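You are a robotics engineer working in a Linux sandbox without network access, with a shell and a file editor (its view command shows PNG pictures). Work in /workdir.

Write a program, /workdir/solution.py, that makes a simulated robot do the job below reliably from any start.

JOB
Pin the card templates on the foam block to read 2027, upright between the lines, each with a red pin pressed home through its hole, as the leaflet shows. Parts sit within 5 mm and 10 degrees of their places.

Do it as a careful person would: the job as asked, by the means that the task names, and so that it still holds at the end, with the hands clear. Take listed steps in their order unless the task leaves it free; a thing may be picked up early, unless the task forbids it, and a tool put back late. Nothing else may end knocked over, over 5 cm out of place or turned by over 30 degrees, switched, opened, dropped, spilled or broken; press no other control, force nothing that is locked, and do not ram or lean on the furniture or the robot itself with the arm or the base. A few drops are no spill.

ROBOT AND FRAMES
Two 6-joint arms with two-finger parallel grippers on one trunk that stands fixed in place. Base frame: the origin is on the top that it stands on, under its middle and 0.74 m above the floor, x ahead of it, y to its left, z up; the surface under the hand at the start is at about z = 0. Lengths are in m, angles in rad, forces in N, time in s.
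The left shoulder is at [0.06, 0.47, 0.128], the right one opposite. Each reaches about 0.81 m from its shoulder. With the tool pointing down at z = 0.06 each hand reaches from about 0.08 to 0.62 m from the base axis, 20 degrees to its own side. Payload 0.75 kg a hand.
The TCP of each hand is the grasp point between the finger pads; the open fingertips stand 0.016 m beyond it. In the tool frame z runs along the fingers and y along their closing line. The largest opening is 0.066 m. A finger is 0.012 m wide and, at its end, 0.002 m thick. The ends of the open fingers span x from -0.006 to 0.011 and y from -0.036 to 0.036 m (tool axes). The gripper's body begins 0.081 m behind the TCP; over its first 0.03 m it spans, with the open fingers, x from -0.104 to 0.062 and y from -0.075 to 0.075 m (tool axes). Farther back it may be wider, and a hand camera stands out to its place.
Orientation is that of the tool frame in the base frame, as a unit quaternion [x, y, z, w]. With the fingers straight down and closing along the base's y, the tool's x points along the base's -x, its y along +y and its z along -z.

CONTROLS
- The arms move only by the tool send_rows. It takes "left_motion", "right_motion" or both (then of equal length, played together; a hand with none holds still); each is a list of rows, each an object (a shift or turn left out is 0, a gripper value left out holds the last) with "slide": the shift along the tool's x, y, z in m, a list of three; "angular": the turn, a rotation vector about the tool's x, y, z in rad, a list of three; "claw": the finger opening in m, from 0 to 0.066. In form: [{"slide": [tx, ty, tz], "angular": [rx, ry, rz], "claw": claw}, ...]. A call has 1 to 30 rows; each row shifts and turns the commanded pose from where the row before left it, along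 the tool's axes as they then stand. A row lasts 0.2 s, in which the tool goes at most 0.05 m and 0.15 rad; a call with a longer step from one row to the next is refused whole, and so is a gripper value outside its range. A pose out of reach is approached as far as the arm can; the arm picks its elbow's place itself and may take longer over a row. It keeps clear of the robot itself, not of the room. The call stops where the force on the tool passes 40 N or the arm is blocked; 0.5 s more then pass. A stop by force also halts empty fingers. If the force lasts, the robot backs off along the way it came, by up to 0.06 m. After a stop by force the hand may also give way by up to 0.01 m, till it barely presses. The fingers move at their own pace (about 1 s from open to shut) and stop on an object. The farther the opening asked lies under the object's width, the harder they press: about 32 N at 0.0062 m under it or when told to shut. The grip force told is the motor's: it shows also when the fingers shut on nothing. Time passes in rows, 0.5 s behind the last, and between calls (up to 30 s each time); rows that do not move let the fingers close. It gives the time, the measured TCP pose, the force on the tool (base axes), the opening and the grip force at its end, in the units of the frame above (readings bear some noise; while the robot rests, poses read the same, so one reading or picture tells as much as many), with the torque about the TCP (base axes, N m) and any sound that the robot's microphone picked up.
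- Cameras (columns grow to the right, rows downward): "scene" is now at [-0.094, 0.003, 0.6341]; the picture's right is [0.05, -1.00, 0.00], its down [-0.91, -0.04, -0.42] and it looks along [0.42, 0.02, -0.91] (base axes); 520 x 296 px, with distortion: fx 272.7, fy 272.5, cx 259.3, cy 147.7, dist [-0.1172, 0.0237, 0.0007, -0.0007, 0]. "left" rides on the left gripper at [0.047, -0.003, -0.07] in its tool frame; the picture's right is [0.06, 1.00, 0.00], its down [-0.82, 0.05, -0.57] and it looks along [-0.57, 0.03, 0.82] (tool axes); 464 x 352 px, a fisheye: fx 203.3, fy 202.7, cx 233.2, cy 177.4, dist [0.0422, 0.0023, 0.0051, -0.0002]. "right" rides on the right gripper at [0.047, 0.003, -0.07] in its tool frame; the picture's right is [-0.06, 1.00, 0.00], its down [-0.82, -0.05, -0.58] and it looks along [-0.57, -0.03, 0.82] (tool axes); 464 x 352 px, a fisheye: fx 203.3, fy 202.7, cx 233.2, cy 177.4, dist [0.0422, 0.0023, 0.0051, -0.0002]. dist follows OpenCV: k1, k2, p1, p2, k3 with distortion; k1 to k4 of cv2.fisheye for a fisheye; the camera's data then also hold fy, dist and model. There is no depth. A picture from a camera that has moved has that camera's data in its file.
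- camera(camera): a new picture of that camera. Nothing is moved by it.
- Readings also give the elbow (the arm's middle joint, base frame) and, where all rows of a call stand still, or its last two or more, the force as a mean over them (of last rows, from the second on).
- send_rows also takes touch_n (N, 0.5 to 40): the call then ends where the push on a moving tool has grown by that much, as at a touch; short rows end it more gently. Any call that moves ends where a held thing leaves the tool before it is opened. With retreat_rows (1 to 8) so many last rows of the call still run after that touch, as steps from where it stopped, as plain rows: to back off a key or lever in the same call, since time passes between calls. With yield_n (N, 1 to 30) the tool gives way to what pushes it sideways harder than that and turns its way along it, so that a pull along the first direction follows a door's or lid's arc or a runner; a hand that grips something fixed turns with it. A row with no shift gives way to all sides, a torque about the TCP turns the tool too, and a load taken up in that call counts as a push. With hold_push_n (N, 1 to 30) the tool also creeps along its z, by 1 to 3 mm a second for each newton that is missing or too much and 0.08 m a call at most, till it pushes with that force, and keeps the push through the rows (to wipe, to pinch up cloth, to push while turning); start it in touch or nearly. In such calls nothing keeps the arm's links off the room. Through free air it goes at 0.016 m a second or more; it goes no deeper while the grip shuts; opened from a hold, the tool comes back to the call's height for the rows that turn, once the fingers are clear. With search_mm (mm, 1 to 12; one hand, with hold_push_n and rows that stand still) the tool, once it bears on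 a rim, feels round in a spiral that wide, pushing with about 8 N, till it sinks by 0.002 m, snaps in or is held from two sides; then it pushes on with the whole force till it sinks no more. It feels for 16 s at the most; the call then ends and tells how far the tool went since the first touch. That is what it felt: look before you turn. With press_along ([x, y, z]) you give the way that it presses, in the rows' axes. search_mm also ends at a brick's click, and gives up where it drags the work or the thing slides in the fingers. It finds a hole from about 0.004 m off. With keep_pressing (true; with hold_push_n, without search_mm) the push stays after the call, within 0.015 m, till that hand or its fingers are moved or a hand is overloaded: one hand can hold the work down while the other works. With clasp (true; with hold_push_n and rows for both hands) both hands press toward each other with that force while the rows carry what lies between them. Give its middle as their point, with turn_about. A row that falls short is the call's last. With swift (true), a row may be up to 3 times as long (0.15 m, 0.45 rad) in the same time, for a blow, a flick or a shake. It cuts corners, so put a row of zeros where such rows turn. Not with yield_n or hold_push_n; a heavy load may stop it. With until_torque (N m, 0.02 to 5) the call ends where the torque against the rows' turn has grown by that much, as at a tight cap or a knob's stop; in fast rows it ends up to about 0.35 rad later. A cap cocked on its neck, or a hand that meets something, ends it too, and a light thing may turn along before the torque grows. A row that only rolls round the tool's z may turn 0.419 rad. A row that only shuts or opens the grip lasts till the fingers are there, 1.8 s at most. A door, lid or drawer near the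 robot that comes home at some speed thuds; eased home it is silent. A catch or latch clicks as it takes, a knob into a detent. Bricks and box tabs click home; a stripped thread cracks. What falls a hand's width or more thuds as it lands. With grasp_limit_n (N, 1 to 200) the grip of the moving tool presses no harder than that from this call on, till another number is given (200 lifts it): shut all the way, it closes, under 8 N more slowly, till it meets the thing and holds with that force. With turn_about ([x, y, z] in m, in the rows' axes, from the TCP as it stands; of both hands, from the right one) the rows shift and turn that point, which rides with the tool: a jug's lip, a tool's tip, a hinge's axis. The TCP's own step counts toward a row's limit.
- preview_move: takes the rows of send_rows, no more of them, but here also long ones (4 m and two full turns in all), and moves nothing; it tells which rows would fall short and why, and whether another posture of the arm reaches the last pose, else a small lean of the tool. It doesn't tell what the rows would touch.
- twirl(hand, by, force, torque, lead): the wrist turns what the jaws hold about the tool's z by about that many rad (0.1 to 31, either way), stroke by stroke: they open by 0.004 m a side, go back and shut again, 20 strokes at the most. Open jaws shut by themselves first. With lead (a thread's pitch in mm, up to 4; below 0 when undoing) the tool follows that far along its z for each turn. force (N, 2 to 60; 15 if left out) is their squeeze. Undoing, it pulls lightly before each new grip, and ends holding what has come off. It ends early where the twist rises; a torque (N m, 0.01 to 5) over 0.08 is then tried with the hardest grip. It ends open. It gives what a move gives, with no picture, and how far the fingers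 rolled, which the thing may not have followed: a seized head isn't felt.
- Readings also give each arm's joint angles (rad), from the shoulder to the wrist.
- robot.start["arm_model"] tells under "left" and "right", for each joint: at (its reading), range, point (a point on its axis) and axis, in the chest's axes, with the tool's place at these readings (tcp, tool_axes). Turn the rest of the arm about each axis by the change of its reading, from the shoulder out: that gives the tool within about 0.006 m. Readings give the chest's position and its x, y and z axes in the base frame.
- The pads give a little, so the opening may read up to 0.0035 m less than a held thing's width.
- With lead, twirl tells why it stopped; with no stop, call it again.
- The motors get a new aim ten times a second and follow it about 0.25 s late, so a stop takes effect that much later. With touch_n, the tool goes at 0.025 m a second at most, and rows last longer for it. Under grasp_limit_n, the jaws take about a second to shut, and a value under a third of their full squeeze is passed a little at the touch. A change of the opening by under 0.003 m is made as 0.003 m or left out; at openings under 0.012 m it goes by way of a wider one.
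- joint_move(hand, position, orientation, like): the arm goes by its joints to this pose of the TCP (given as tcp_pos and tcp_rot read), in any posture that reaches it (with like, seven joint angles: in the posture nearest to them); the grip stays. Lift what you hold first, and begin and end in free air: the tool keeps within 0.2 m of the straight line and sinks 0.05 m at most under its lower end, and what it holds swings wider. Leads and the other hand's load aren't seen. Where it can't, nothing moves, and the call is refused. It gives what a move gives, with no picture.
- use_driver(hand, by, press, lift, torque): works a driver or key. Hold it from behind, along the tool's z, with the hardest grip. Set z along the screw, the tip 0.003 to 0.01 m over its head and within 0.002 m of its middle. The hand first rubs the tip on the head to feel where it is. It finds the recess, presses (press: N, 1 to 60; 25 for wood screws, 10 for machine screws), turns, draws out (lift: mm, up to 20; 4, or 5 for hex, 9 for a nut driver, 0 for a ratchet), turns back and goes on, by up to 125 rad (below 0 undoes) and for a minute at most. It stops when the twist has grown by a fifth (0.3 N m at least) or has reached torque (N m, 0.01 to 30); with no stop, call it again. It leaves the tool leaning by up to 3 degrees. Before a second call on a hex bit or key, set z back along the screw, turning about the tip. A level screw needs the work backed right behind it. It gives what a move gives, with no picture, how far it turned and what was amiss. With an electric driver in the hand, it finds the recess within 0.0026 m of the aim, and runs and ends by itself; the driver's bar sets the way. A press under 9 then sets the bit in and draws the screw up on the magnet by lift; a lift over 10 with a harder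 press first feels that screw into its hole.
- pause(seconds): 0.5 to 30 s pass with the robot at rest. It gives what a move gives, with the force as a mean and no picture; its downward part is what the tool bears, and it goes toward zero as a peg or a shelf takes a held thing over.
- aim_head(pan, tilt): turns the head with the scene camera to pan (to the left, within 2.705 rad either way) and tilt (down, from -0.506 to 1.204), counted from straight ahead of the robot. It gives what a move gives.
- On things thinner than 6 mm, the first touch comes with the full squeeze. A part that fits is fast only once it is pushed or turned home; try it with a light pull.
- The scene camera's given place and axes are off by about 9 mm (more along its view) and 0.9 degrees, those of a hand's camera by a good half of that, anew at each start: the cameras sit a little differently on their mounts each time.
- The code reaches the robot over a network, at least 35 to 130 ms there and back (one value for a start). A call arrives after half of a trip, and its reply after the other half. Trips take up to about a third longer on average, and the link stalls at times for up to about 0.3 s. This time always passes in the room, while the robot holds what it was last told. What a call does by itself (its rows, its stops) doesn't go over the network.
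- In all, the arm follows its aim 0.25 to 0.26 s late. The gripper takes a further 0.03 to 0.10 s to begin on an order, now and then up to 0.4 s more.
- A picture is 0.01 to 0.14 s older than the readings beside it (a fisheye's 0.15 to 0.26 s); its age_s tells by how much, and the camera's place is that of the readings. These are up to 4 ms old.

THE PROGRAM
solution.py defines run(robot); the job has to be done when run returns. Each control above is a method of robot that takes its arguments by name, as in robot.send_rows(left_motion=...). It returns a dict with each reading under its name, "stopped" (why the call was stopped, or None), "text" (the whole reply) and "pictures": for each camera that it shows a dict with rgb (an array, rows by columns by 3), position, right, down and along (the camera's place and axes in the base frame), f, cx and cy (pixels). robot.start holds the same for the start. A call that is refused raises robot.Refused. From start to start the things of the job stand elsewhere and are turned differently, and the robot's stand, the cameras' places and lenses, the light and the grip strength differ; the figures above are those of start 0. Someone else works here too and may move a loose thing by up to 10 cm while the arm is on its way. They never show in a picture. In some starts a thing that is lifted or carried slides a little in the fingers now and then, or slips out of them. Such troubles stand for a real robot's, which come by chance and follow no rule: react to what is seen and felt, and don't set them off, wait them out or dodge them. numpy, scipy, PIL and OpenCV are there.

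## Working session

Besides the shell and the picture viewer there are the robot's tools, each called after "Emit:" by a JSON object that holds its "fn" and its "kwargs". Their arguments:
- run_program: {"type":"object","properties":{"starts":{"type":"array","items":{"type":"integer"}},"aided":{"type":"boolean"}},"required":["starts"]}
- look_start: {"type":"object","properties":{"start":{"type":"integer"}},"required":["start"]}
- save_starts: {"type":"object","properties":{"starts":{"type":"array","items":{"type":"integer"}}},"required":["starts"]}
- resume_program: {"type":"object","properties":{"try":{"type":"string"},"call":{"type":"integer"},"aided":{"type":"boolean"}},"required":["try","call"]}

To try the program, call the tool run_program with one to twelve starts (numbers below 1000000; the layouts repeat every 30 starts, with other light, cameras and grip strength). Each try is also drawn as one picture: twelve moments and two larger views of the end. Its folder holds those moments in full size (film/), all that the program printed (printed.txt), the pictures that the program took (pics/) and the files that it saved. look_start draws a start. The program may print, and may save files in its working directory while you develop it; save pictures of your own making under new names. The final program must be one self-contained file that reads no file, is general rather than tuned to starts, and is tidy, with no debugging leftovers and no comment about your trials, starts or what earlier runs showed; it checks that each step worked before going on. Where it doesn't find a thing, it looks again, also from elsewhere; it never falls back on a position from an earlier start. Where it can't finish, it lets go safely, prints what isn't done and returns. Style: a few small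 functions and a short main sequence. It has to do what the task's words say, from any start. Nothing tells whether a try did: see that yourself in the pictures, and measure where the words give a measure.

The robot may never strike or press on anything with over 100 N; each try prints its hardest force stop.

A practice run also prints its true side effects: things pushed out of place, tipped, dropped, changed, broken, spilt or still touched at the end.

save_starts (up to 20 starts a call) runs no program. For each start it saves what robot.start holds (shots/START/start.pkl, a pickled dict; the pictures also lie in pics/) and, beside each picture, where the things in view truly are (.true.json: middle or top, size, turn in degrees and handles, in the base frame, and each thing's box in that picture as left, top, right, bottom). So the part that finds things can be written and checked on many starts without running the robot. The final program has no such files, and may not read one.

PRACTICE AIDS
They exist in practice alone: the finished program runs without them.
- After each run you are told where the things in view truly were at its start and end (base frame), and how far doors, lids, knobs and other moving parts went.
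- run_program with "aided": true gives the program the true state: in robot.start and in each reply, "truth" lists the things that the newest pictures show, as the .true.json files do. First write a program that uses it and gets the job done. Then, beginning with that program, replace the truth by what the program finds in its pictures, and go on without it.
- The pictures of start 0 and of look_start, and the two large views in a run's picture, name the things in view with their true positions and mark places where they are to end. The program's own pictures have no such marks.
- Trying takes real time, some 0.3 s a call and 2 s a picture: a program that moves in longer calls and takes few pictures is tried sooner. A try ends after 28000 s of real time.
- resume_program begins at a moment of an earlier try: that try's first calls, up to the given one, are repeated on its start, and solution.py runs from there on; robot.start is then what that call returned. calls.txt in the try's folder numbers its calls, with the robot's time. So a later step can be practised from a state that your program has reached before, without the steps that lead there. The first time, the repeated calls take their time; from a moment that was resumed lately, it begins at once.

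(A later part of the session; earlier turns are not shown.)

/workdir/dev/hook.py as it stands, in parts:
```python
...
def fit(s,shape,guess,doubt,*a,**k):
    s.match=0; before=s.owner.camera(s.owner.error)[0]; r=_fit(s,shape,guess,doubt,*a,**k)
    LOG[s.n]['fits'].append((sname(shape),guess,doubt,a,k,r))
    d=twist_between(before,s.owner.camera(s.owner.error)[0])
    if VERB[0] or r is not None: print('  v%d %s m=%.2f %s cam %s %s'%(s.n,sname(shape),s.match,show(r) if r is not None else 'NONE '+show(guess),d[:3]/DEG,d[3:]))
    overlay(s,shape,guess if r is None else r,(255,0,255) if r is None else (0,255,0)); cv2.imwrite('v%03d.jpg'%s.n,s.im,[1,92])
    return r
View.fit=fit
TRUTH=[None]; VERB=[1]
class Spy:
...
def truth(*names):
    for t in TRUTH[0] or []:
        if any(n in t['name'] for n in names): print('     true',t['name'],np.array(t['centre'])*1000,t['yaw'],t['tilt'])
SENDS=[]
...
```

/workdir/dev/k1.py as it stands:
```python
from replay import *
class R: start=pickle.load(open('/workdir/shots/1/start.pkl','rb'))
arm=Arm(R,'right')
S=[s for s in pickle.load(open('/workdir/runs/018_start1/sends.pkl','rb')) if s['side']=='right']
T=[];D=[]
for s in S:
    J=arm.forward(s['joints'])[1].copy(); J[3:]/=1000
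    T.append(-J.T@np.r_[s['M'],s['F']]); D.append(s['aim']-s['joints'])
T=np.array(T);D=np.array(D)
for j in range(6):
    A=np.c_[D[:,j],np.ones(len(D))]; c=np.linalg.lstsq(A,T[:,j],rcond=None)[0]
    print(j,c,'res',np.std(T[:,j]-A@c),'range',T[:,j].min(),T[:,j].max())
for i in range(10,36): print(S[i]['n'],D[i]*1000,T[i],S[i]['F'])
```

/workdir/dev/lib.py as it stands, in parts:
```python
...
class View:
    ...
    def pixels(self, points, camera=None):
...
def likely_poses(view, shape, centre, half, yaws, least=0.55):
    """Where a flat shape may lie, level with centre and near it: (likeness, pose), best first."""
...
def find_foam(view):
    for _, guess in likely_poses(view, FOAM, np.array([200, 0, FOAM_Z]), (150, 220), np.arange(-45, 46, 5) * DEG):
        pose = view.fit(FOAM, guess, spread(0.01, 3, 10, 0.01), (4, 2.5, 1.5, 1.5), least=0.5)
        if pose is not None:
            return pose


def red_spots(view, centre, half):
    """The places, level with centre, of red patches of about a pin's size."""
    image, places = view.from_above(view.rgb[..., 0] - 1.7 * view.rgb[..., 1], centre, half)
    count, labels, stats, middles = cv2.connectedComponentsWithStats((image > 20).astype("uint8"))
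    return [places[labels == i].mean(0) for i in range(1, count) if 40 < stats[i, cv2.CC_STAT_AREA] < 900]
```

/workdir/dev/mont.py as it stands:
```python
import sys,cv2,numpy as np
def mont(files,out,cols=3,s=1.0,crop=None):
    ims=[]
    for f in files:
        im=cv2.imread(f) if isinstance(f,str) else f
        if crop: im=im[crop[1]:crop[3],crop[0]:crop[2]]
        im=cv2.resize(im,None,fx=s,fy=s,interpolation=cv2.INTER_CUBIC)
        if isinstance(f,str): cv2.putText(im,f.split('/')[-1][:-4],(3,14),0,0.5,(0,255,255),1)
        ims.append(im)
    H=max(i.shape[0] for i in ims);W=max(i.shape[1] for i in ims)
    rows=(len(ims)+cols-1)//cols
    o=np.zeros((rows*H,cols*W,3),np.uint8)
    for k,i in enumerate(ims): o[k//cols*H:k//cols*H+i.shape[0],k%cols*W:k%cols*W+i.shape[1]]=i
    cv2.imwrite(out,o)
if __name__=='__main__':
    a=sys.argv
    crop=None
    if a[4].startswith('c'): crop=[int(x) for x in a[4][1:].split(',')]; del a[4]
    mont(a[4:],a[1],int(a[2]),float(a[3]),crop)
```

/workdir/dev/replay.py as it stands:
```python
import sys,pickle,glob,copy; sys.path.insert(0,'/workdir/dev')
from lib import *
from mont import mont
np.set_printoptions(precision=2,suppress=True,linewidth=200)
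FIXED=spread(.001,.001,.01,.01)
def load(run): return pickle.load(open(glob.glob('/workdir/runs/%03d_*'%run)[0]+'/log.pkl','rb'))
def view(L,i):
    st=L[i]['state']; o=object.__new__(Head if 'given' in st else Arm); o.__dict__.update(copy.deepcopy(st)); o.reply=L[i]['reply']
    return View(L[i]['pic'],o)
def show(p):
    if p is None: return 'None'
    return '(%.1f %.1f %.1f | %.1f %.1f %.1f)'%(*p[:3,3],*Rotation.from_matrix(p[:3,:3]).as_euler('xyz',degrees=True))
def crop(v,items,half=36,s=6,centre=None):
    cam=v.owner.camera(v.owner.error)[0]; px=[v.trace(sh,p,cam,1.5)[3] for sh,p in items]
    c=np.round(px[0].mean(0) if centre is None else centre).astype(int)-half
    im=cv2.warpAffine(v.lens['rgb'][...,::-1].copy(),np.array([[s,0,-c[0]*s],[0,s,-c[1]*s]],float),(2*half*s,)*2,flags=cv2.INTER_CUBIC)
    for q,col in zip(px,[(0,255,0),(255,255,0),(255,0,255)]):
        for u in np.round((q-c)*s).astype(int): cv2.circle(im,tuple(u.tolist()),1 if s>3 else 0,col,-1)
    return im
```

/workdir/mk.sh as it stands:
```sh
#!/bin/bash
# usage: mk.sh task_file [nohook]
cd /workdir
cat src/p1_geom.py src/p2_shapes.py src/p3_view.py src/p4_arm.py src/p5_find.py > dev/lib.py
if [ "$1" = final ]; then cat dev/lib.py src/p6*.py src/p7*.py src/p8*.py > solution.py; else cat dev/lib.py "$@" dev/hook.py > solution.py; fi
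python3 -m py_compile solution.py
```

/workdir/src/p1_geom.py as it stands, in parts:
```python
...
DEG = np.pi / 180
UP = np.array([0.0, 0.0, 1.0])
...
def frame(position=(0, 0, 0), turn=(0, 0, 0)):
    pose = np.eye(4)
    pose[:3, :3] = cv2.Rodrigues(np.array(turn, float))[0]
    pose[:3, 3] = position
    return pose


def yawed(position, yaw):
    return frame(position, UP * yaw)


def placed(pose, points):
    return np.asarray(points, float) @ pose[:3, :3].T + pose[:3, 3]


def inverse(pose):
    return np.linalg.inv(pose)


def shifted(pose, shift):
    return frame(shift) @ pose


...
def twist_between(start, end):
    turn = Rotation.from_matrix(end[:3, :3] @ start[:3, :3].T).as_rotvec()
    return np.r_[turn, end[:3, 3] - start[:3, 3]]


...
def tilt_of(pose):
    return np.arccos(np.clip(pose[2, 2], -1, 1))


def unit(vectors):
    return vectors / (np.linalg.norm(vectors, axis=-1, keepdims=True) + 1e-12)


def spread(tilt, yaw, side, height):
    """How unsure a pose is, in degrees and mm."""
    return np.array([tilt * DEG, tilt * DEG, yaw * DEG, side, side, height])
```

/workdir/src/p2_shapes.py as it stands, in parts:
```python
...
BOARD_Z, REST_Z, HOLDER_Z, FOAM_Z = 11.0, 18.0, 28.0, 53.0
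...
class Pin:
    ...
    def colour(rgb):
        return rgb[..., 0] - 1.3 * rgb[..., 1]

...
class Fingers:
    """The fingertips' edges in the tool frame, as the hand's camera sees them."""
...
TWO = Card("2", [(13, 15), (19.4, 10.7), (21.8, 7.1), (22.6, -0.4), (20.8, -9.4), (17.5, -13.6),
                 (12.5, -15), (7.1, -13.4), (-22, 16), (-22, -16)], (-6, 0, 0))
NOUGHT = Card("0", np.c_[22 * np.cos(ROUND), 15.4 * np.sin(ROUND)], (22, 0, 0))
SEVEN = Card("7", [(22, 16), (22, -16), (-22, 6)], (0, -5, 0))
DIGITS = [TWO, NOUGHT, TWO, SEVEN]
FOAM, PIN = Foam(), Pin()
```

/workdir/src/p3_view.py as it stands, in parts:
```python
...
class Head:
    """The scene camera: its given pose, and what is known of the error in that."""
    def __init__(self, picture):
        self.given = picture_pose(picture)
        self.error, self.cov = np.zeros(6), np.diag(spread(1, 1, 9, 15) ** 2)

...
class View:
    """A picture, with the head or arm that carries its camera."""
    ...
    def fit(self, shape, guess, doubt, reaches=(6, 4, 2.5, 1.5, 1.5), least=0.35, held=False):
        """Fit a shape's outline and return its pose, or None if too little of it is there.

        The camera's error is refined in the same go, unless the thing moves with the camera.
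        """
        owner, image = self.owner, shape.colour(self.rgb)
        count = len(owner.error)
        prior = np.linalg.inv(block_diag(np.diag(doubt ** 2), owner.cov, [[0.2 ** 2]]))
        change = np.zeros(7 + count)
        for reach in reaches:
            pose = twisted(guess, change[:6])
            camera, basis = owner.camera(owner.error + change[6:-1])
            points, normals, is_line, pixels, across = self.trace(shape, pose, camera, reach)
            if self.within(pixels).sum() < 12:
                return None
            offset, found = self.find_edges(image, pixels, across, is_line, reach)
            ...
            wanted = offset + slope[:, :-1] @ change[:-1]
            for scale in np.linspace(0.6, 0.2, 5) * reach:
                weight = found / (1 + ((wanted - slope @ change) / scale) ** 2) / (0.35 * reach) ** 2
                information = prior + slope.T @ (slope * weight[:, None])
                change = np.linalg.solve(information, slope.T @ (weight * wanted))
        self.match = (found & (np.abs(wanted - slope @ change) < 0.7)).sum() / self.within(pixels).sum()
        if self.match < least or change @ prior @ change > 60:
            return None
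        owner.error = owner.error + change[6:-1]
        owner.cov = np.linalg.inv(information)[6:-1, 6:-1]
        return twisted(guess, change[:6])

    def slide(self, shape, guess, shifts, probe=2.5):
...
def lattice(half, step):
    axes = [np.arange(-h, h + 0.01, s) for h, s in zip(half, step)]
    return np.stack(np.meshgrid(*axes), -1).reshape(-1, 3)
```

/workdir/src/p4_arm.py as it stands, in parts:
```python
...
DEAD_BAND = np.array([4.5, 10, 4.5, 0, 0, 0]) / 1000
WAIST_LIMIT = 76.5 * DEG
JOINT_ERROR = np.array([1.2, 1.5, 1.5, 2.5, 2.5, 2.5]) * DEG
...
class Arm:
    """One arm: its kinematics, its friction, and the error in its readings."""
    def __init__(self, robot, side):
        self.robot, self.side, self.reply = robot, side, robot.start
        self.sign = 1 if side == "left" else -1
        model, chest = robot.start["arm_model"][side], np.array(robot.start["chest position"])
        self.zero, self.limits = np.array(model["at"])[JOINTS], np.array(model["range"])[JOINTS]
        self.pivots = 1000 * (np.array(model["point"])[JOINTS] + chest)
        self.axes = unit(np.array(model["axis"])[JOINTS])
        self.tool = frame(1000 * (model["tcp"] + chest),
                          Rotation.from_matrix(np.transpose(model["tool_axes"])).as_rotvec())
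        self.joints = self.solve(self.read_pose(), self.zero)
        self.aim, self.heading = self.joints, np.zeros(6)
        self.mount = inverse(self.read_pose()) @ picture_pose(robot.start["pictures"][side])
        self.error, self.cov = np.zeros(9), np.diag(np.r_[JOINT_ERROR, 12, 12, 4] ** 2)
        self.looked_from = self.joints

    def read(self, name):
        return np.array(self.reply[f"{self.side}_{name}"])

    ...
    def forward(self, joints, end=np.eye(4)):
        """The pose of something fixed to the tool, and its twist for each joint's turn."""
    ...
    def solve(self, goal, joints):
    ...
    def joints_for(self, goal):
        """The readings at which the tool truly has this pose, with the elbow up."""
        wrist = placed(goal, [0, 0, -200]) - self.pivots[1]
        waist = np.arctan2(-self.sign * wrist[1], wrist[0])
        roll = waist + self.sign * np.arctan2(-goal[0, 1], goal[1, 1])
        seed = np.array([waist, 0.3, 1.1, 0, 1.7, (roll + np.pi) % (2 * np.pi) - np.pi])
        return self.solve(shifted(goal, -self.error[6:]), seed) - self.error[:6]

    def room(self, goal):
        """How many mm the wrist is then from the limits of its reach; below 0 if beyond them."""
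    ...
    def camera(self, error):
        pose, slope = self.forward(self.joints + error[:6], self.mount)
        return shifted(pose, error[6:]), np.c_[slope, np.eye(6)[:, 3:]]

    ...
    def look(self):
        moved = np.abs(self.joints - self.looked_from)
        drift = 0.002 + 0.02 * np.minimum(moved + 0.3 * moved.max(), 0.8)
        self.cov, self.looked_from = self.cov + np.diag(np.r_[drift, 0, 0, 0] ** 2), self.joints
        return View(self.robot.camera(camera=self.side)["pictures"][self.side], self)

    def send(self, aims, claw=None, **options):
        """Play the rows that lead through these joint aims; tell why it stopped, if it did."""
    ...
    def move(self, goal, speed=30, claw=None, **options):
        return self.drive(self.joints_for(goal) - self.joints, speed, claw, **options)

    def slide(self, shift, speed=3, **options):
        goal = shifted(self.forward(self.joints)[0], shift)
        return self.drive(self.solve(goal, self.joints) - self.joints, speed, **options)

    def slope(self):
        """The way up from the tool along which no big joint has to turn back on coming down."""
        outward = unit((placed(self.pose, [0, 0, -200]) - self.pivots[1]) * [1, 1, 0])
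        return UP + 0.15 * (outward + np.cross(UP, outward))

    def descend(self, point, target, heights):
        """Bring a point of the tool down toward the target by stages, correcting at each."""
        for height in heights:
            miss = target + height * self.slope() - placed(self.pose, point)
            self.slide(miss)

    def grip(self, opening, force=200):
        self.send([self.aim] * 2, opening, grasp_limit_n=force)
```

```bash
cd /workdir/dev; cat >> k1.py <<'E'
print()
F=np.array([s['F'][2] for s in S]); idx=[i for i in range(1,len(S)) if F[i]>13.5 and F[i-1]>7]
runs=np.split(idx,np.where(np.diff(idx)>1)[0]+1)
for r in runs:
    a,b=r[0]-1,r[-1]; print(a,b,'dT',T[b]-T[a],'dD',(D[b]-D[a])*1000,'K',(T[b]-T[a])/(D[b]-D[a]), 'dq',(S[b]['joints']-S[a]['joints'])*1000,'q',S[b]['joints'])
E
python3 k1.py | tail -6; grep -n "" ../runs/018_start1/calls.txt | sed -n 30,48p | cut -c1-200
```

```text
56 [-7.93  7.65  5.47 -0.08  6.23 -0.49] [ 0.14  0.77  1.12 -0.34 -0.03 -0.03] [1.1 1.  3.4]

21 27 dT [-0.35  6.22  0.84 -0.77 -2.51 -0.1 ] dD [  0.87  28.9    4.99 -13.59 -18.07  -3.01] K [-406.78  215.06  167.6    56.88  138.77   32.75] dq [ -0.87   3.54  29.04  27.35 -37.06 -36.59] q [ 1.26  0.71  1.13  0.61  1.22 -1.46]
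53 59 dT [ 0.66  7.38  1.75 -0.55 -2.14 -0.11] dD [  4.84  24.71   8.24  -4.95 -24.61  -6.24] K [135.95 298.55 212.22 110.46  87.13  17.34] dq [ -4.84  14.09  21.42  22.5  -31.64 -36.54] q [ 1.16  0.56  1.41  0.62  1.15 -1.61]
84 88 dT [ 0.04  4.69  1.2  -0.45 -1.31 -0.06] dD [ -0.59  23.59   6.69  -3.57 -18.22  -4.22] K [-61.09 198.58 179.85 125.41  72.01  14.48] dq [  0.59   5.43  16.18  19.05 -26.66 -26.09] q [ 1.22  0.31  1.74  0.54  1.04 -1.55]
109 116 dT [ 0.94  2.58 -0.75  0.62 -1.39  0.01] dD [ 12.56   9.19 -11.35   5.66  -3.42  -0.2 ] K [ 74.85 280.99  66.11 109.61 406.51 -62.42] dq [ -0.6   10.73  22.52  16.15 -37.86 -31.62] q [ 1.22  0.15  1.95  0.35  1.01 -1.48]
30:30 51.7 s camera
31:31 53.2 s send_rows
32:32 54.4 s send_rows
33:33 55.5 s send_rows
34:34 56.9 s send_rows
35:35 58.3 s send_rows
36:36 59.7 s send_rows
37:37 61.1 s send_rows
38:38 61.2 s camera
39:39 62.6 s send_rows
40:40 64.0 s send_rows
41:41 65.4 s send_rows
42:42 66.8 s send_rows
43:43 66.9 s camera
44:44 68.3 s send_rows
45:45 68.4 s camera
46:46 69.6 s send_rows
47:47 71.6 s send_rows
48:48 73.6 s send_rows
```

```bash
cd /workdir; python3 - <<'E'
s=open('src/p3_view.py').read()
s=s.replace("""        prior = np.linalg.inv(block_diag(np.diag(doubt ** 2), owner.cov, [[0.2 ** 2]]))""","""        prior = np.linalg.inv(block_diag(doubt, owner.cov, [[0.2 ** 2]]))""")
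s=s.replace("""        owner.error = owner.error + change[6:-1]
        owner.cov = np.linalg.inv(information)[6:-1, 6:-1]
""","""        cov = np.linalg.inv(information)
        self.doubt, owner.cov, owner.error = cov[:6, :6], cov[6:-1, 6:-1], owner.error + change[6:-1]
""")
s=s.replace("np.diag(spread(1, 1, 9, 15) ** 2)","spread(1, 1, 9, 15)")
open('src/p3_view.py','w').write(s)
s=open('src/p1_geom.py').read()
s=s.replace('''    """How unsure a pose is, in degrees and mm."""
    return np.array([tilt * DEG, tilt * DEG, yaw * DEG, side, side, height])''','''    """The covariance of a pose that is unsure by so many degrees and mm."""
    return np.diag([tilt * DEG, tilt * DEG, yaw * DEG, side, side, height]) ** 2''')
open('src/p1_geom.py','w').write(s)
s=open('src/p2_shapes.py').read()
s=s.replace("rgb[..., 0] - 1.3 * rgb[..., 1]","rgb[..., 0] - 1.5 * rgb[..., 1]")
open('src/p2_shapes.py','w').write(s)
s=open('src/p4_arm.py').read()
s=s.replace('''    def grip(self, opening, force=200):''','''    def press(self, force, line, sag):
        """Push straight down with this force, on the upright line through a pose of the readings."""
        depth = self.forward(self.joints)[0][2, 3] - line[2, 3]
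        joints = self.solve(shifted(line, UP * depth), self.joints)
        aim = joints + sag - force * self.forward(joints)[1][5] / STIFFNESS
        self.send([self.aim + (aim - self.aim) * part for part in (0.25, 0.5, 0.75, 1, 1)])

    def grip(self, opening, force=200):''')
s=s.replace("WAIST_LIMIT =","STIFFNESS = np.array([100, 230, 190, 90, 90, 15]) * 1000.0\nWAIST_LIMIT =")
open('src/p4_arm.py','w').write(s)
import pickle
st=pickle.load(open('shots/1/start.pkl','rb')); print(st['arm_model']['left']['range'])
E
cat > dev/x4.py <<'E'
FINGERTIP = np.array([8.8, 0, 16.5])
FIXED = spread(.001, .001, .01, .01)
CARD_GRIPS = {"2": [((12.7, 0), 0, 44), ((0, 0), 90, 58.6)], "0": [((0, 0), 0, 44.8), ((0, 0), 90, 58)], "7": [((22, 13), 90, 14)]}

def tool_at(tip, heading, lean, roll=0):
    return (yawed(tip, heading * DEG) @ frame(turn=(roll * DEG, 0, 0)) @ frame(turn=(0, lean * DEG, 0))
            @ frame(turn=(np.pi, 0, 0)) @ frame(-FINGERTIP))

def tip(pose): return placed(pose, FINGERTIP)

def at_height(pose, z): return shifted(pose, UP * max(z - tip(pose)[2], 0))

def travel(arm, goal, claw=None, height=97):
    if tip(arm.pose)[2] < height - 8:
        arm.move(at_height(arm.pose, height), speed=20, still=0)
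    q0, q1 = arm.joints, arm.joints_for(at_height(goal, height))
    zs = [tip(arm.forward(q0 + (q1 - q0) * t)[0])[2] for t in np.linspace(0, 1, 9)]
    if min(zs) < min(zs[0], zs[-1]) - 5: print('  DIP', np.array(zs))
    arm.move(at_height(goal, height), speed=35, claw=claw, still=2)

def park(arm):
    travel(arm, tool_at((250, 340 * arm.sign, 170), 0, 0), claw=66)

def calibrate(arm, views):
    view = views[-1]
    brightest = View(dict(view.lens, rgb=np.max([v.lens['rgb'] for v in views], axis=0)), arm)
    shape = Fingers(arm.opening)
    shifts = lattice((12, 12, 24), (1.2, 1.2, 2)) @ arm.camera(arm.error)[0][:3, :3].T
    seen = brightest.fit(shape, brightest.slide(shape, arm.pose, shifts), spread(0.3, 0.3, 5, 5), (3, 2, 1.5, 1.5), 0.6, held=True)
    old = arm.mount
    arm.mount = inverse(seen) @ arm.pose @ arm.mount
    print('mount', twist_between(old, arm.mount)[3:], twist_between(old, arm.mount)[:3] / DEG)

def orient(arm, foam):
    travel(arm, foam @ tool_at((50, 110 * arm.sign, 70), 20 * arm.sign, 10))
    view = arm.look()
    calibrate(arm, [View(arm.robot.start['pictures'][arm.side], arm), view])
    view.fit(FOAM, foam, FIXED, (30, 25, 16, 10, 5, 3, 2, 1.5))
    print('err', arm.error[:6] / DEG, arm.error[6:])

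def sight(arm, foam):
    view = arm.look()
    view.fit(FOAM, foam, FIXED, (10, 6, 4, 2.5, 2, 1.5), 0.2)
    return view

def roomiest(arm, options, poses):
    rooms = [min(min(arm.room(shifted(pose @ o[0], UP * h)) for pose in poses for h in (0, 40)), 25) for o in options]
    print('  choice', options[int(np.argmax(rooms))][1:], max(rooms))
    return options[int(np.argmax(rooms))]

def lay(arm, foam, k, pose):
    card, slot = DIGITS[k], foam @ frame(FOAM.SLOTS[k])
    options = [(yawed((*point, 0), heading * DEG) @ tool_at((2, 0, -1.3 - width / 2 * abs(np.sin(roll * DEG))), 0, lean, roll), width, heading, lean, roll)
               for roll in (0, 4, -4, 8, -8, 12, 16) for point, heading, width in CARD_GRIPS[card.name] for lean in (20, 27, 34) if abs(roll) * width < 240]
    grip, width, *_ = roomiest(arm, options, [pose, slot])
    travel(arm, pose @ grip, claw=min(width + 14, 66))
    for h, doubt in ((40, spread(1, 5, 6, 3)), (16, spread(.5, 1, 1, 1))):
        arm.move(shifted(pose @ grip, arm.slope() * h), speed=10, still=2)
        pose = arm.look().fit(card, pose, doubt, (10, 6, 4, 2.5, 1.5, 1.5))
    arm.descend(FINGERTIP, tip(pose @ grip), (9, 4))
    pose = arm.look().fit(card, pose, spread(.5, 1, 1, 1))
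    arm.descend(FINGERTIP, tip(pose @ grip), (0,))
    pose = arm.look().fit(card, pose, spread(.5, 1, 1, 1))
    print('  miss', show(inverse(pose @ grip) @ arm.pose), tip(arm.pose) - tip(pose @ grip))
    held = inverse(arm.pose) @ pose
    arm.grip(0, 6); print('  grip', arm.opening, arm.read('grasp_force'))
    arm.slide(UP * 20, 5, still=2)
    def inhand(view, doubt):
        seen = view.fit(card, arm.pose @ held, doubt, held=True)
        print('  inhand shift', show(inverse(held) @ inverse(arm.pose) @ seen), arm.opening); return inverse(arm.pose) @ seen
    held = inhand(arm.look(), spread(3, 3, 2, 1))
    travel(arm, shifted(slot @ inverse(held), arm.slope() * 30))
    held = inhand(sight(arm, foam), spread(2, 2, 1, 1))
    arm.move(shifted(slot @ inverse(held), arm.slope() * 18), speed=8, still=2)
    held = inhand(sight(arm, foam), spread(1, 1, 1, .5))
    hole = placed(slot, card.hole)
    def rise():
        return placed(arm.pose @ held, card.hole)[2] - min(placed(arm.pose, FINGERTIP + [0, s * width / 2, 0])[2] for s in (1, -1))
    target = hole + UP * max(rise(), 0); print('  rise', rise())
    arm.descend(placed(held, card.hole), target, (9, 5))
    held = inhand(sight(arm, foam), spread(1, 1, 1, .5))
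    arm.descend(placed(held, card.hole), target, (2.5, 0.3))
    held = inhand(sight(arm, foam), spread(1, 1, 1, .5))
    print('  hole at', placed(arm.pose @ held, card.hole) - target, show(inverse(slot) @ arm.pose @ held))
    arm.grip(min(width + 6, 66))
    seen = sight(arm, foam).fit(card, slot, spread(.1, 4, 3, .1)); print('  opened', placed(seen, card.hole) - hole)
    arm.slide(UP * 25, 6, still=2)
    seen = sight(arm, foam).fit(card, slot, spread(.1, 4, 3, .1)); print(' RESULT card', k, placed(seen, card.hole) - hole, show(inverse(slot) @ seen))
    return seen

OFFSETS = [(0, 0)] * 4
def pin_down(arm, other, foam, k, spot, laid):
    card, hole = DIGITS[k], placed(foam, FOAM.HOLES[k])
    options = [(tool_at((0, 0, 20), heading, lean), heading, lean) for lean in (30, 35, 40) for heading in (-35, -20, -50, -65, -78)]
    _, heading, lean = roomiest(arm, options, [frame(hole - UP * 13)])
    travel(other, tool_at(hole + placed(yawed(UP * 0, (heading + 105) * DEG), [150, 0, 45]), heading + 105, 30), claw=66)
    sight(other, foam)
    pin, grip = frame((*spot[:2], 13.5)), tool_at((0, 0, 20), -25, lean)
    print('  room', arm.room(pin @ grip))
    travel(arm, pin @ grip, claw=24)
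    for h, doubt in ((45, spread(1, .01, 3, .5)), (22, spread(1, .01, 1, .5))):
        arm.move(shifted(pin @ grip, arm.slope() * h), speed=10, still=2)
        pin = arm.look().fit(PIN, pin, doubt, (5, 4, 2.5, 1.5, 1.5)); pin = frame(pin[:3, 3])
    arm.descend(FINGERTIP, tip(pin @ grip), (12, 5, 0))
    pin = arm.look().fit(PIN, pin, spread(1, .01, 1, .5), (3, 2.5, 1.5, 1.5))
    print('  miss', tip(arm.pose) - tip(pin @ grip))
    held = inverse(arm.pose) @ pin
    arm.grip(0, 200); print('  held', show(held), arm.opening)
    arm.slide(UP * 25, 3, still=2)
    seen = arm.look().fit(PIN, arm.pose @ held, spread(3, .01, 1.5, 1.5), held=True); print('  single', show(inverse(held) @ inverse(arm.pose) @ seen))
    goal = frame(hole) @ tool_at((0, 0, 20), heading, lean)
    travel(arm, shifted(goal, arm.slope() * 30), height=100)
    def measure():
        nonlocal held, laid
        view = sight(arm, foam)
        seen = view.fit(card, laid, spread(.01, 1, 1, .01), (3, 2, 1.5)); laid = laid if seen is None else seen
        one = view.fit(PIN, arm.pose @ held, spread(3, .01, 1.5, 1.5), (4, 2.5, 1.5, 1.5), held=True)
        ray = np.r_[0, 0, 0, unit(one[:3, 3] + UP * 23 - arm.camera(arm.error)[0][:3, 3])]
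        two = sight(other, foam).fit(PIN, one, view.doubt + spread(1, .01, .2, .2) + np.outer(ray, ray), (3, 2, 1.5, 1.5))
        two = one if two is None else two
        print('  two-view', show(inverse(held) @ inverse(arm.pose) @ two), 'tip', two[:3, 3] - hole, 'single', one[:3, 3] - hole, 'cardhole', placed(laid, card.hole) - hole); truth('pin')
        held = inverse(arm.pose) @ two
    measure()
    upright = frame(turn=np.cross((arm.pose @ held)[:3, 2], UP)); print('  tilt', tilt_of(arm.pose @ held) / DEG)
    arm.move(frame(hole + arm.slope() * 18) @ upright @ frame(-placed(arm.pose, held[:3, 3])) @ arm.pose, speed=8, still=2)
    measure()
    target = lambda: (hole + placed(laid, card.hole)) / 2 + UP * 2 + [*OFFSETS[k], 0]
    arm.descend(held[:3, 3], target(), (9, 5)); measure()
    arm.descend(held[:3, 3], target(), (2, 0)); measure()
    line, sag = arm.forward(arm.joints)[0], arm.aim - arm.joints
    for force in (2, 4, 7, 10, 13, 13, 13, 16, 16):
        arm.press(force, line, sag)
        print('  push', force, placed(arm.pose, held[:3, 3]) - hole, arm.read('ft_force'), twist_between(line, arm.forward(arm.joints)[0])[:3] / DEG)
        if force in (4, 10): measure()
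    measure()
    arm.press(0, line, sag); print('  relax', placed(arm.pose, held[:3, 3]) - hole, arm.read('ft_force'))
    arm.grip(22); arm.slide(UP * 30, 6, still=2)
    for a in (arm, other):
        view = sight(a, foam)
        seen = view.fit(PIN, frame(hole - UP * 12), spread(1, .01, 1, 3)); print(' RESULT pin', k, None if seen is None else seen[:3, 3] - hole)
    truth('pin', 'card')

def run(robot):
    VERB[0] = 0
    left, right = Arm(robot, 'left'), Arm(robot, 'right')
    for arm in (left, right):
        arm.move(shifted(arm.pose, (-80, 230 * arm.sign, 0)), speed=40); park(arm)
    robot.aim_head(pan=0, tilt=1.05)
    p = robot.camera(camera='scene')['pictures']['scene']; scene = View(p, Head(p))
    foam = find_foam(scene); truth('foam')
    c = placed(foam, [50, 200, 0]); c[2] = REST_Z
    found = {s.name: [p for _, p in likely_poses(scene, s, c, (130, 120), np.arange(-84, 85, 12) * DEG, 0.8)] for s in (TWO, NOUGHT, SEVEN)}
    c = placed(foam, [50, -200, 0]); c[2] = 38
    spots = sorted(red_spots(scene, c, (130, 130)), key=lambda p: p[1])
    for arm in (right, left):
        orient(arm, foam); park(arm)
    for k, card in enumerate(DIGITS):
        print('SLOT', k)
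        laid = lay(left, foam, k, found[card.name].pop(0))
        pin_down(right, left, foam, k, spots[k], laid)
        park(right)
    park(left)
E
sed -i 's/^FIXED=spread.*/FIXED=spread(.001,.001,.01,.01)/' dev/replay.py
python3 - <<'E'
s=open('/workdir/dev/hook.py').read()
s=s.replace("""    if VERB[0] or r is not None: print(""","""    if VERB[0] or r is None or s.match<.4: print(""")
s=s.replace("""    for t in TRUTH[0] or []:
        if any(n in t['name'] for n in names): print('     true',t['name'],np.array(t['centre'])*1000,t['yaw'],t['tilt'])""","""    L=['%s %s %d %d'%(t['name'].split()[-1],np.round(np.array(t['centre'])*1000).astype(int),t['yaw'],t['tilt']) for t in TRUTH[0] or [] if any(n in t['name'] for n in names) and (t['centre'][2]>.031 or ALL[0])]
    if L: print('     true','; '.join(L))""").replace("VERB=[1]","VERB=[1]; ALL=[0]")
open('/workdir/dev/hook.py','w').write(s)
E
./mk.sh dev/x4.py
```

```text
[[-3.05433, 3.05433], [-1.81514, 1.22173], [0.0, 0.0], [0.03491, 3.10669], [-3.05433, 3.05433], [-1.8326, 2.19911], [-3.05433, 3.05433]]
```

Emit:
{"fn": "run_program", "kwargs": {"starts": [1], "aided": true}}

```text
start 1: the program crashed; ended at 150 s after 108 calls; force stops 0; side effects: none; picture: runs/019_start1/film.png
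truly, at the start (base frame, m): punched card two middle [0.245, 0.182, 0.019], turned -90.0 degrees; punched card nought middle [0.141, 0.182, 0.019], turned -90.0 degrees; punched card two middle [0.141, 0.258, 0.019], turned -90.0 degrees; punched card seven middle [0.245, 0.258, 0.019], turned -90.0 degrees; red push pin middle [0.153, -0.186, 0.029], turned -90.0 degrees; red push pin middle [0.153, -0.214, 0.029], turned -90.0 degrees; red push pin middle [0.153, -0.242, 0.029], turned -90.0 degrees; red push pin middle [0.153, -0.27, 0.029], turned -90.0 degrees; template leaflet middle [0.465, 0.002, 0.133], turned -93.0 degrees; template work board middle [0.193, 0.0, 0.014], turned -90.0 degrees; ruled foam block middle [0.131, 0.0, 0.032], turned -90.0 degrees
truly, at the end (base frame, m): punched card two middle [0.245, 0.182, 0.019], turned -90.0 degrees; punched card nought middle [0.139, 0.159, 0.023], turned -46.0 degrees; punched card two middle [0.131, 0.093, 0.054], turned -90.0 degrees; punched card seven middle [0.245, 0.258, 0.019], turned -90.0 degrees; red push pin middle [0.153, -0.186, 0.029], turned -90.0 degrees; red push pin middle [0.153, -0.214, 0.029], turned -90.0 degrees; red push pin middle [0.153, -0.242, 0.029], turned -90.0 degrees; red push pin middle [0.125, 0.094, 0.056], turned -105.0 degrees; ruled foam block middle [0.131, -0.001, 0.032], turned -90.0 degrees; template work board middle [0.193, 0.0, 0.014], turned -90.0 degrees; template leaflet middle [0.465, 0.002, 0.133], turned -93.0 degrees
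0.1]
  push 10 [ 2.2 -0.4 -8.8] [ 2.1  4.8 13.3] [-0.3  0.4 -0.4]
  two-view (-0.7 -0.0 0.2 | 0.2 1.3 -0.0) tip [ 1.3 -0.5 -8.4] single [ 2.3 -1.1 -7.4] cardhole [ 0.9 -1.4 -0. ]
     true pin [126  94  61] -105 5
  push 13 [ 1.2 -0.4 -9.2] [ 0.1  0.3 14.7] [-0.3  0.6 -0.2]
  #80 None | heard: snap
  push 13 [  0.7  -0.4 -13.6] [-2.3 -1.3 12.9] [-0.6  0.9 -0.3]
  push 13 [  0.7  -0.3 -15.8] [-0.1  4.2 13.6] [-0.5  0.8 -0. ]
  push 16 [  0.7  -0.7 -21.8] [ 0.6  6.9 13.9] [-0.6  0.6 -0.5]
  push 16 [  0.5  -0.6 -25.5] [ 1.2  5.2 15.8] [-0.6  0.6 -0.4]
  v35 Foam m=0.13 NONE (127.5 -3.9 53.0 | 0.0 0.0 0.0) cam [0. 0. 0.] [0. 0. 0.]
  v35 2 m=0.06 NONE (128.4 89.2 53.0 | -0.0 0.0 -0.3) cam [0. 0. 0.] [0. 0. 0.]
  v36 Foam m=0.37 NONE (127.5 -3.9 53.0 | 0.0 0.0 0.0) cam [0. 0. 0.] [0. 0. 0.]
  two-view (0.1 -0.0 0.5 | 0.6 1.2 0.0) tip [  0.5  -0.6 -25.1] single [  0.9  -0.8 -24.5] cardhole [ 0.9 -1.4 -0. ]
     true pin [125  94  43] -106 5
  relax [ -0.3   0.7 -20.7] [-1.8 -5.7  6.1]
 RESULT pin 0 [  0.7  -0.2 -12.6]
 RESULT pin 0 [ -0.2  -0.  -13.1]
     true two [131  93  54] -90 0; pin [125  94  56] -105 0
SLOT 1
  choice (44.8, 0, 27, 0) 25
  miss (0.2 0.8 -0.7 | -0.2 0.1 -0.1) [ 0.5 -0.9  0.6]
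  grip 44.5 7.0
  inhand shift (1.4 -0.7 1.5 | 0.0 -0.1 0.4) 44.5
  #107 stopped in row 4 (left hand): the held thing left the tool; the commanded pose is now the measured one | stopped in row 4 (left hand): the held thing left the tool; the commanded pose is now the measured one
  v44 0 m=0.04 NONE (142.7 119.8 102.1 | -0.2 0.2 -0.6) cam [0. 0. 0.] [0. 0. 0.]
cpu 3 views 45
Traceback (most recent call last):
  File "solution.py", line 741, in run
    try: _run(Spy(robot))
         ~~~~^^^^^^^^^^^^
  File "solution.py", line 686, in run
    laid = lay(left, foam, k, found[card.name].pop(0))
  File "solution.py", line 600, in lay
    held = inhand(sight(arm, foam), spread(2, 2, 1, 1))
  File "solution.py", line 597, in inhand
    print('  inhand shift', show(inverse(held) @ inverse(arm.pose) @ seen), arm.opening); return inverse(arm.pose) @ seen
                                 ~~~~~~~~~~~~~~~~~~~~~~~~~~~~~~~~~~^~~~~~
ValueError: matmul: Input operand 1 does not have enough dimensions (has 0, gufunc core with signature (n?,k),(k,m?)->(n?,m?) requires 1)
```

```bash
cd /workdir; cat runs/019_start1/printed.txt | cut -c1-200 | head -60; cd runs/019_start1; python3 ../../dev/mont.py ../../v/a.png 3 0.62 v026.jpg v027.jpg v032.jpg v037.jpg v043.jpg v044.jpg
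```

```text
     true block [131   0  32] -90 0
mount [-8.4 -0.4 11.8] [ 0.2 -0.   0.1]
err [ 0.3  0.1  0.4 -0.2 -1.4 -0.7] [-3.  -4.6 -0.9]
mount [ 6.5  4.8 -7.1] [ 0.1 -0.  -0.4]
err [-0.4  0.3  0.2  2.   1.8 -0.3] [ 5.8 -0.6  0.5]
SLOT 0
  choice (44, 0, 20, 0) 25
  miss (-0.4 0.4 -0.1 | -0.2 -0.5 -0.1) [-0.5 -0.5  0.3]
  grip 43.2 4.5
  inhand shift (0.5 -0.4 0.8 | -1.1 0.1 -0.7) 43.2
  inhand shift (-0.2 0.0 -0.3 | -0.1 0.2 0.1) 43.2
  inhand shift (-0.0 -0.0 0.0 | -0.1 -0.1 0.1) 43.2
  rise 1.7555305045150362
  inhand shift (-0.0 -0.0 0.0 | 0.0 -0.0 -0.1) 43.2
  inhand shift (0.3 -0.0 0.4 | 0.1 -0.2 -0.0) 43.2
  hole at [ 0.5 -0.6  0.9] (0.5 -0.6 2.7 | 0.2 -0.9 0.3)
  opened [ 0.9 -0.5 -0. ]
 RESULT card 0 [ 0.9 -0.7 -0. ] (0.9 -0.7 -0.0 | -0.0 0.0 0.1)
  choice (-35, 30) 25
  room 134.42289391170573
  miss [-0.4 -0.3  0.5]
  held (18.8 -0.7 34.4 | 168.1 26.1 -27.2) 10.9
  single (0.2 -1.0 0.3 | -0.8 -0.6 0.0)
  two-view (-0.4 -0.6 -1.3 | -2.6 -4.4 0.1) tip [ 0.4  2.4 17.6] single [ 0.7  2.3 18.8] cardhole [ 0.9 -1.3 -0. ]
     true pin [124  98  87] -102 2
  tilt 4.975205192804872
  two-view (0.1 -0.2 0.2 | 0.0 -0.3 0.0) tip [-0.4  2.6 15.1] single [-0.1  2.4 15.7] cardhole [ 0.9 -1.4 -0. ]
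     true pin [124  98  84] -102 3
  v28 Foam m=0.40 (127.5 -3.9 53.0 | 0.0 0.0 0.0) cam [-0. -0.  0.] [-0.1 -0.  -0.1]
  two-view (-0.0 0.1 -0.3 | -0.2 -0.1 -0.0) tip [ 0.3 -1.   5.7] single [ 1.  -1.5  6.8] cardhole [ 0.9 -1.3 -0. ]
     true pin [125  94  75] -102 3
  two-view (0.1 0.1 -0.2 | -0.4 -0.4 0.0) tip [0.6 0.  3.4] single [ 1.3 -0.5  4.7] cardhole [ 0.9 -1.3 -0. ]
     true pin [125  94  72] -102 4
  push 2 [ 0.2 -2.   1.2] [-1.1 -0.2  1.9] [-0.4  0.1  0. ]
  push 4 [ 1.  -2.  -1.2] [-1.9 -1.6  3.7] [-0.4  0.3 -0.1]
  two-view (0.1 0.6 0.3 | 1.4 -0.3 0.0) tip [ 1.8 -1.1 -1.4] single [ 2.4 -1.5 -0.4] cardhole [ 0.8 -1.4 -0. ]
     true pin [126  93  68] -104 5
  push 7 [ 1.9 -1.1 -6.7] [0.3 2.6 6.1] [-0.8  0.4 -0.1]
  push 10 [ 2.2 -0.4 -8.8] [ 2.1  4.8 13.3] [-0.3  0.4 -0.4]
  two-view (-0.7 -0.0 0.2 | 0.2 1.3 -0.0) tip [ 1.3 -0.5 -8.4] single [ 2.3 -1.1 -7.4] cardhole [ 0.9 -1.4 -0. ]
     true pin [126  94  61] -105 5
  push 13 [ 1.2 -0.4 -9.2] [ 0.1  0.3 14.7] [-0.3  0.6 -0.2]
  #80 None | heard: snap
  push 13 [  0.7  -0.4 -13.6] [-2.3 -1.3 12.9] [-0.6  0.9 -0.3]
  push 13 [  0.7  -0.3 -15.8] [-0.1  4.2 13.6] [-0.5  0.8 -0. ]
  push 16 [  0.7  -0.7 -21.8] [ 0.6  6.9 13.9] [-0.6  0.6 -0.5]
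  push 16 [  0.5  -0.6 -25.5] [ 1.2  5.2 15.8] [-0.6  0.6 -0.4]
  v35 Foam m=0.13 NONE (127.5 -3.9 53.0 | 0.0 0.0 0.0) cam [0. 0. 0.] [0. 0. 0.]
  v35 2 m=0.06 NONE (128.4 89.2 53.0 | -0.0 0.0 -0.3) cam [0. 0. 0.] [0. 0. 0.]
  v36 Foam m=0.37 NONE (127.5 -3.9 53.0 | 0.0 0.0 0.0) cam [0. 0. 0.] [0. 0. 0.]
  two-view (0.1 -0.0 0.5 | 0.6 1.2 0.0) tip [  0.5  -0.6 -25.1] single [  0.9  -0.8 -24.5] cardhole [ 0.9 -1.4 -0. ]
     true pin [125  94  43] -106 5
  relax [ -0.3   0.7 -20.7] [-1.8 -5.7  6.1]
 RESULT pin 0 [  0.7  -0.2 -12.6]
 RESULT pin 0 [ -0.2  -0.  -13.1]
     true two [131  93  54] -90 0; pin [125  94  56] -105 0
SLOT 1
  choice (44.8, 0, 27, 0) 25
  miss (0.2 0.8 -0.7 | -0.2 0.1 -0.1) [ 0.5 -0.9  0.6]
  grip 44.5 7.0
```

View /workdir/v/a.png

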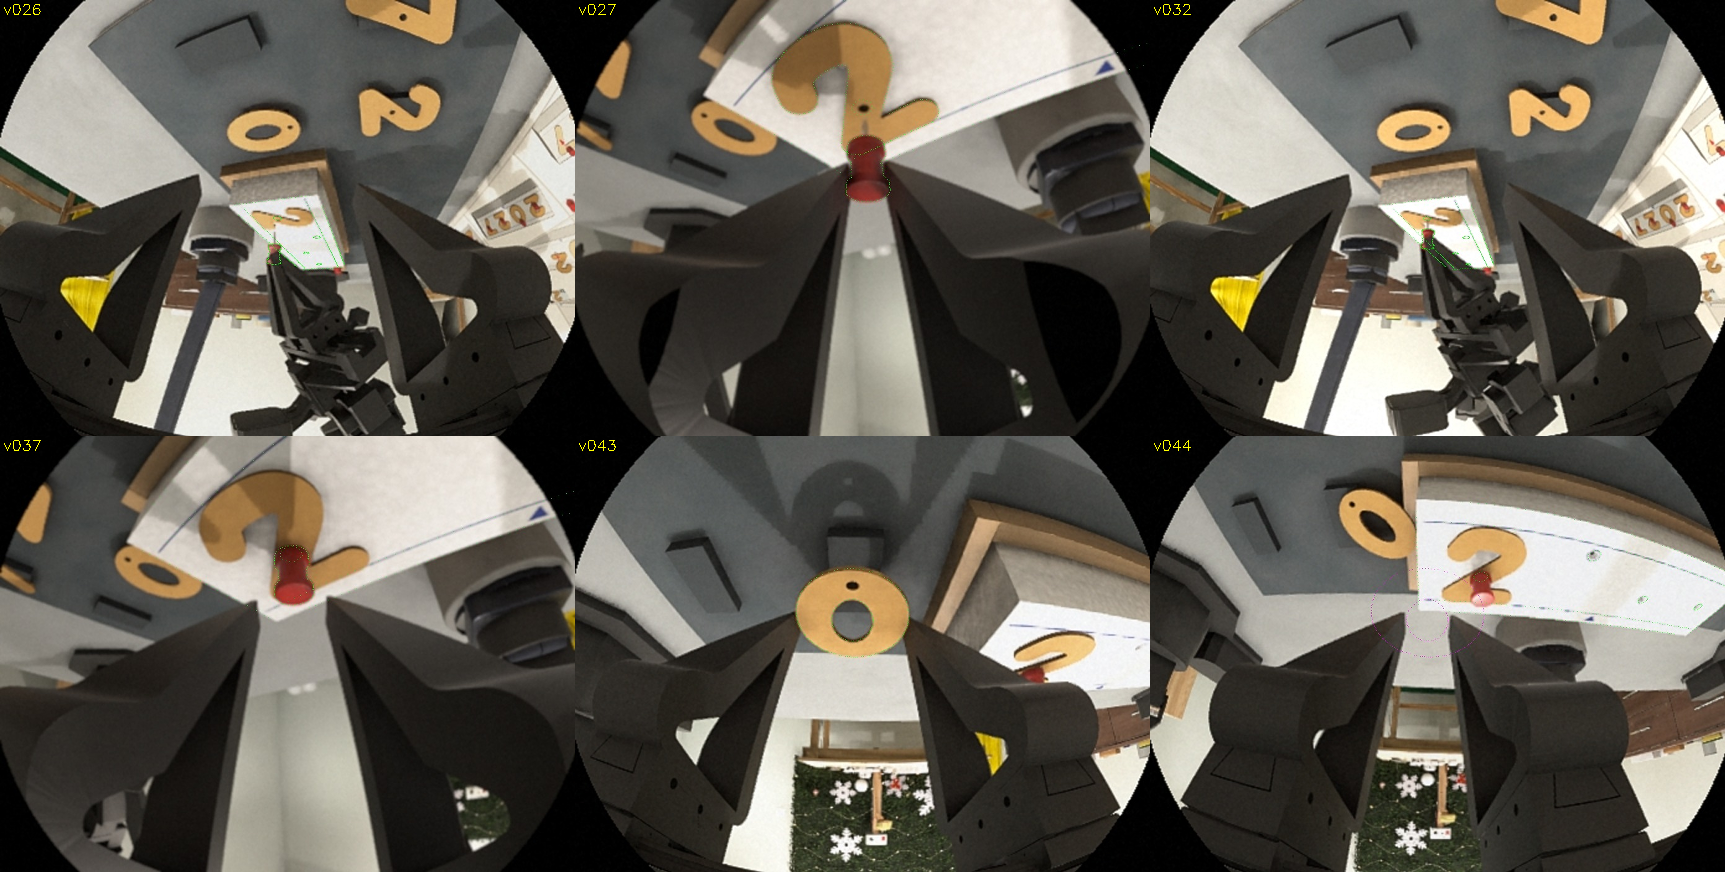

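```bash
cd /workdir/dev; python3 - <<'E'
from replay import *
L=load(19); foam=L[0]['fits'][0][5]
rows=[]
for pair in ((23,24),(25,26),(27,28),(29,30),(31,32)):
    ims=[]
    for i in pair:
        v=view(L,i); f=[x for x in L[i]['fits'] if x[0]=='Pin']
        if not f: print(i,[x[0] for x in L[i]['fits']]); continue
        f=f[0]; v.fit(FOAM,foam,FIXED,(10,6,4,2.5,2,1.5),0.2)
        c=v.pixels(placed(f[5],[0,0,14])); left=v.owner.side=='left'
        im=crop(v,[(PIN,f[5])],half=22 if left else 44,s=8 if left else 4,centre=c)
        t=(v.pixels(f[5][:3,3])-np.round(c).astype(int)+(22 if left else 44))*(8 if left else 4); cv2.circle(im,tuple(t.astype(int).tolist()),2,(255,0,0),-1)
        ims.append(im)
    rows.append(np.vstack(ims))
cv2.imwrite('../v/a.png',np.hstack(rows))
E
```

```text
(no output)
```

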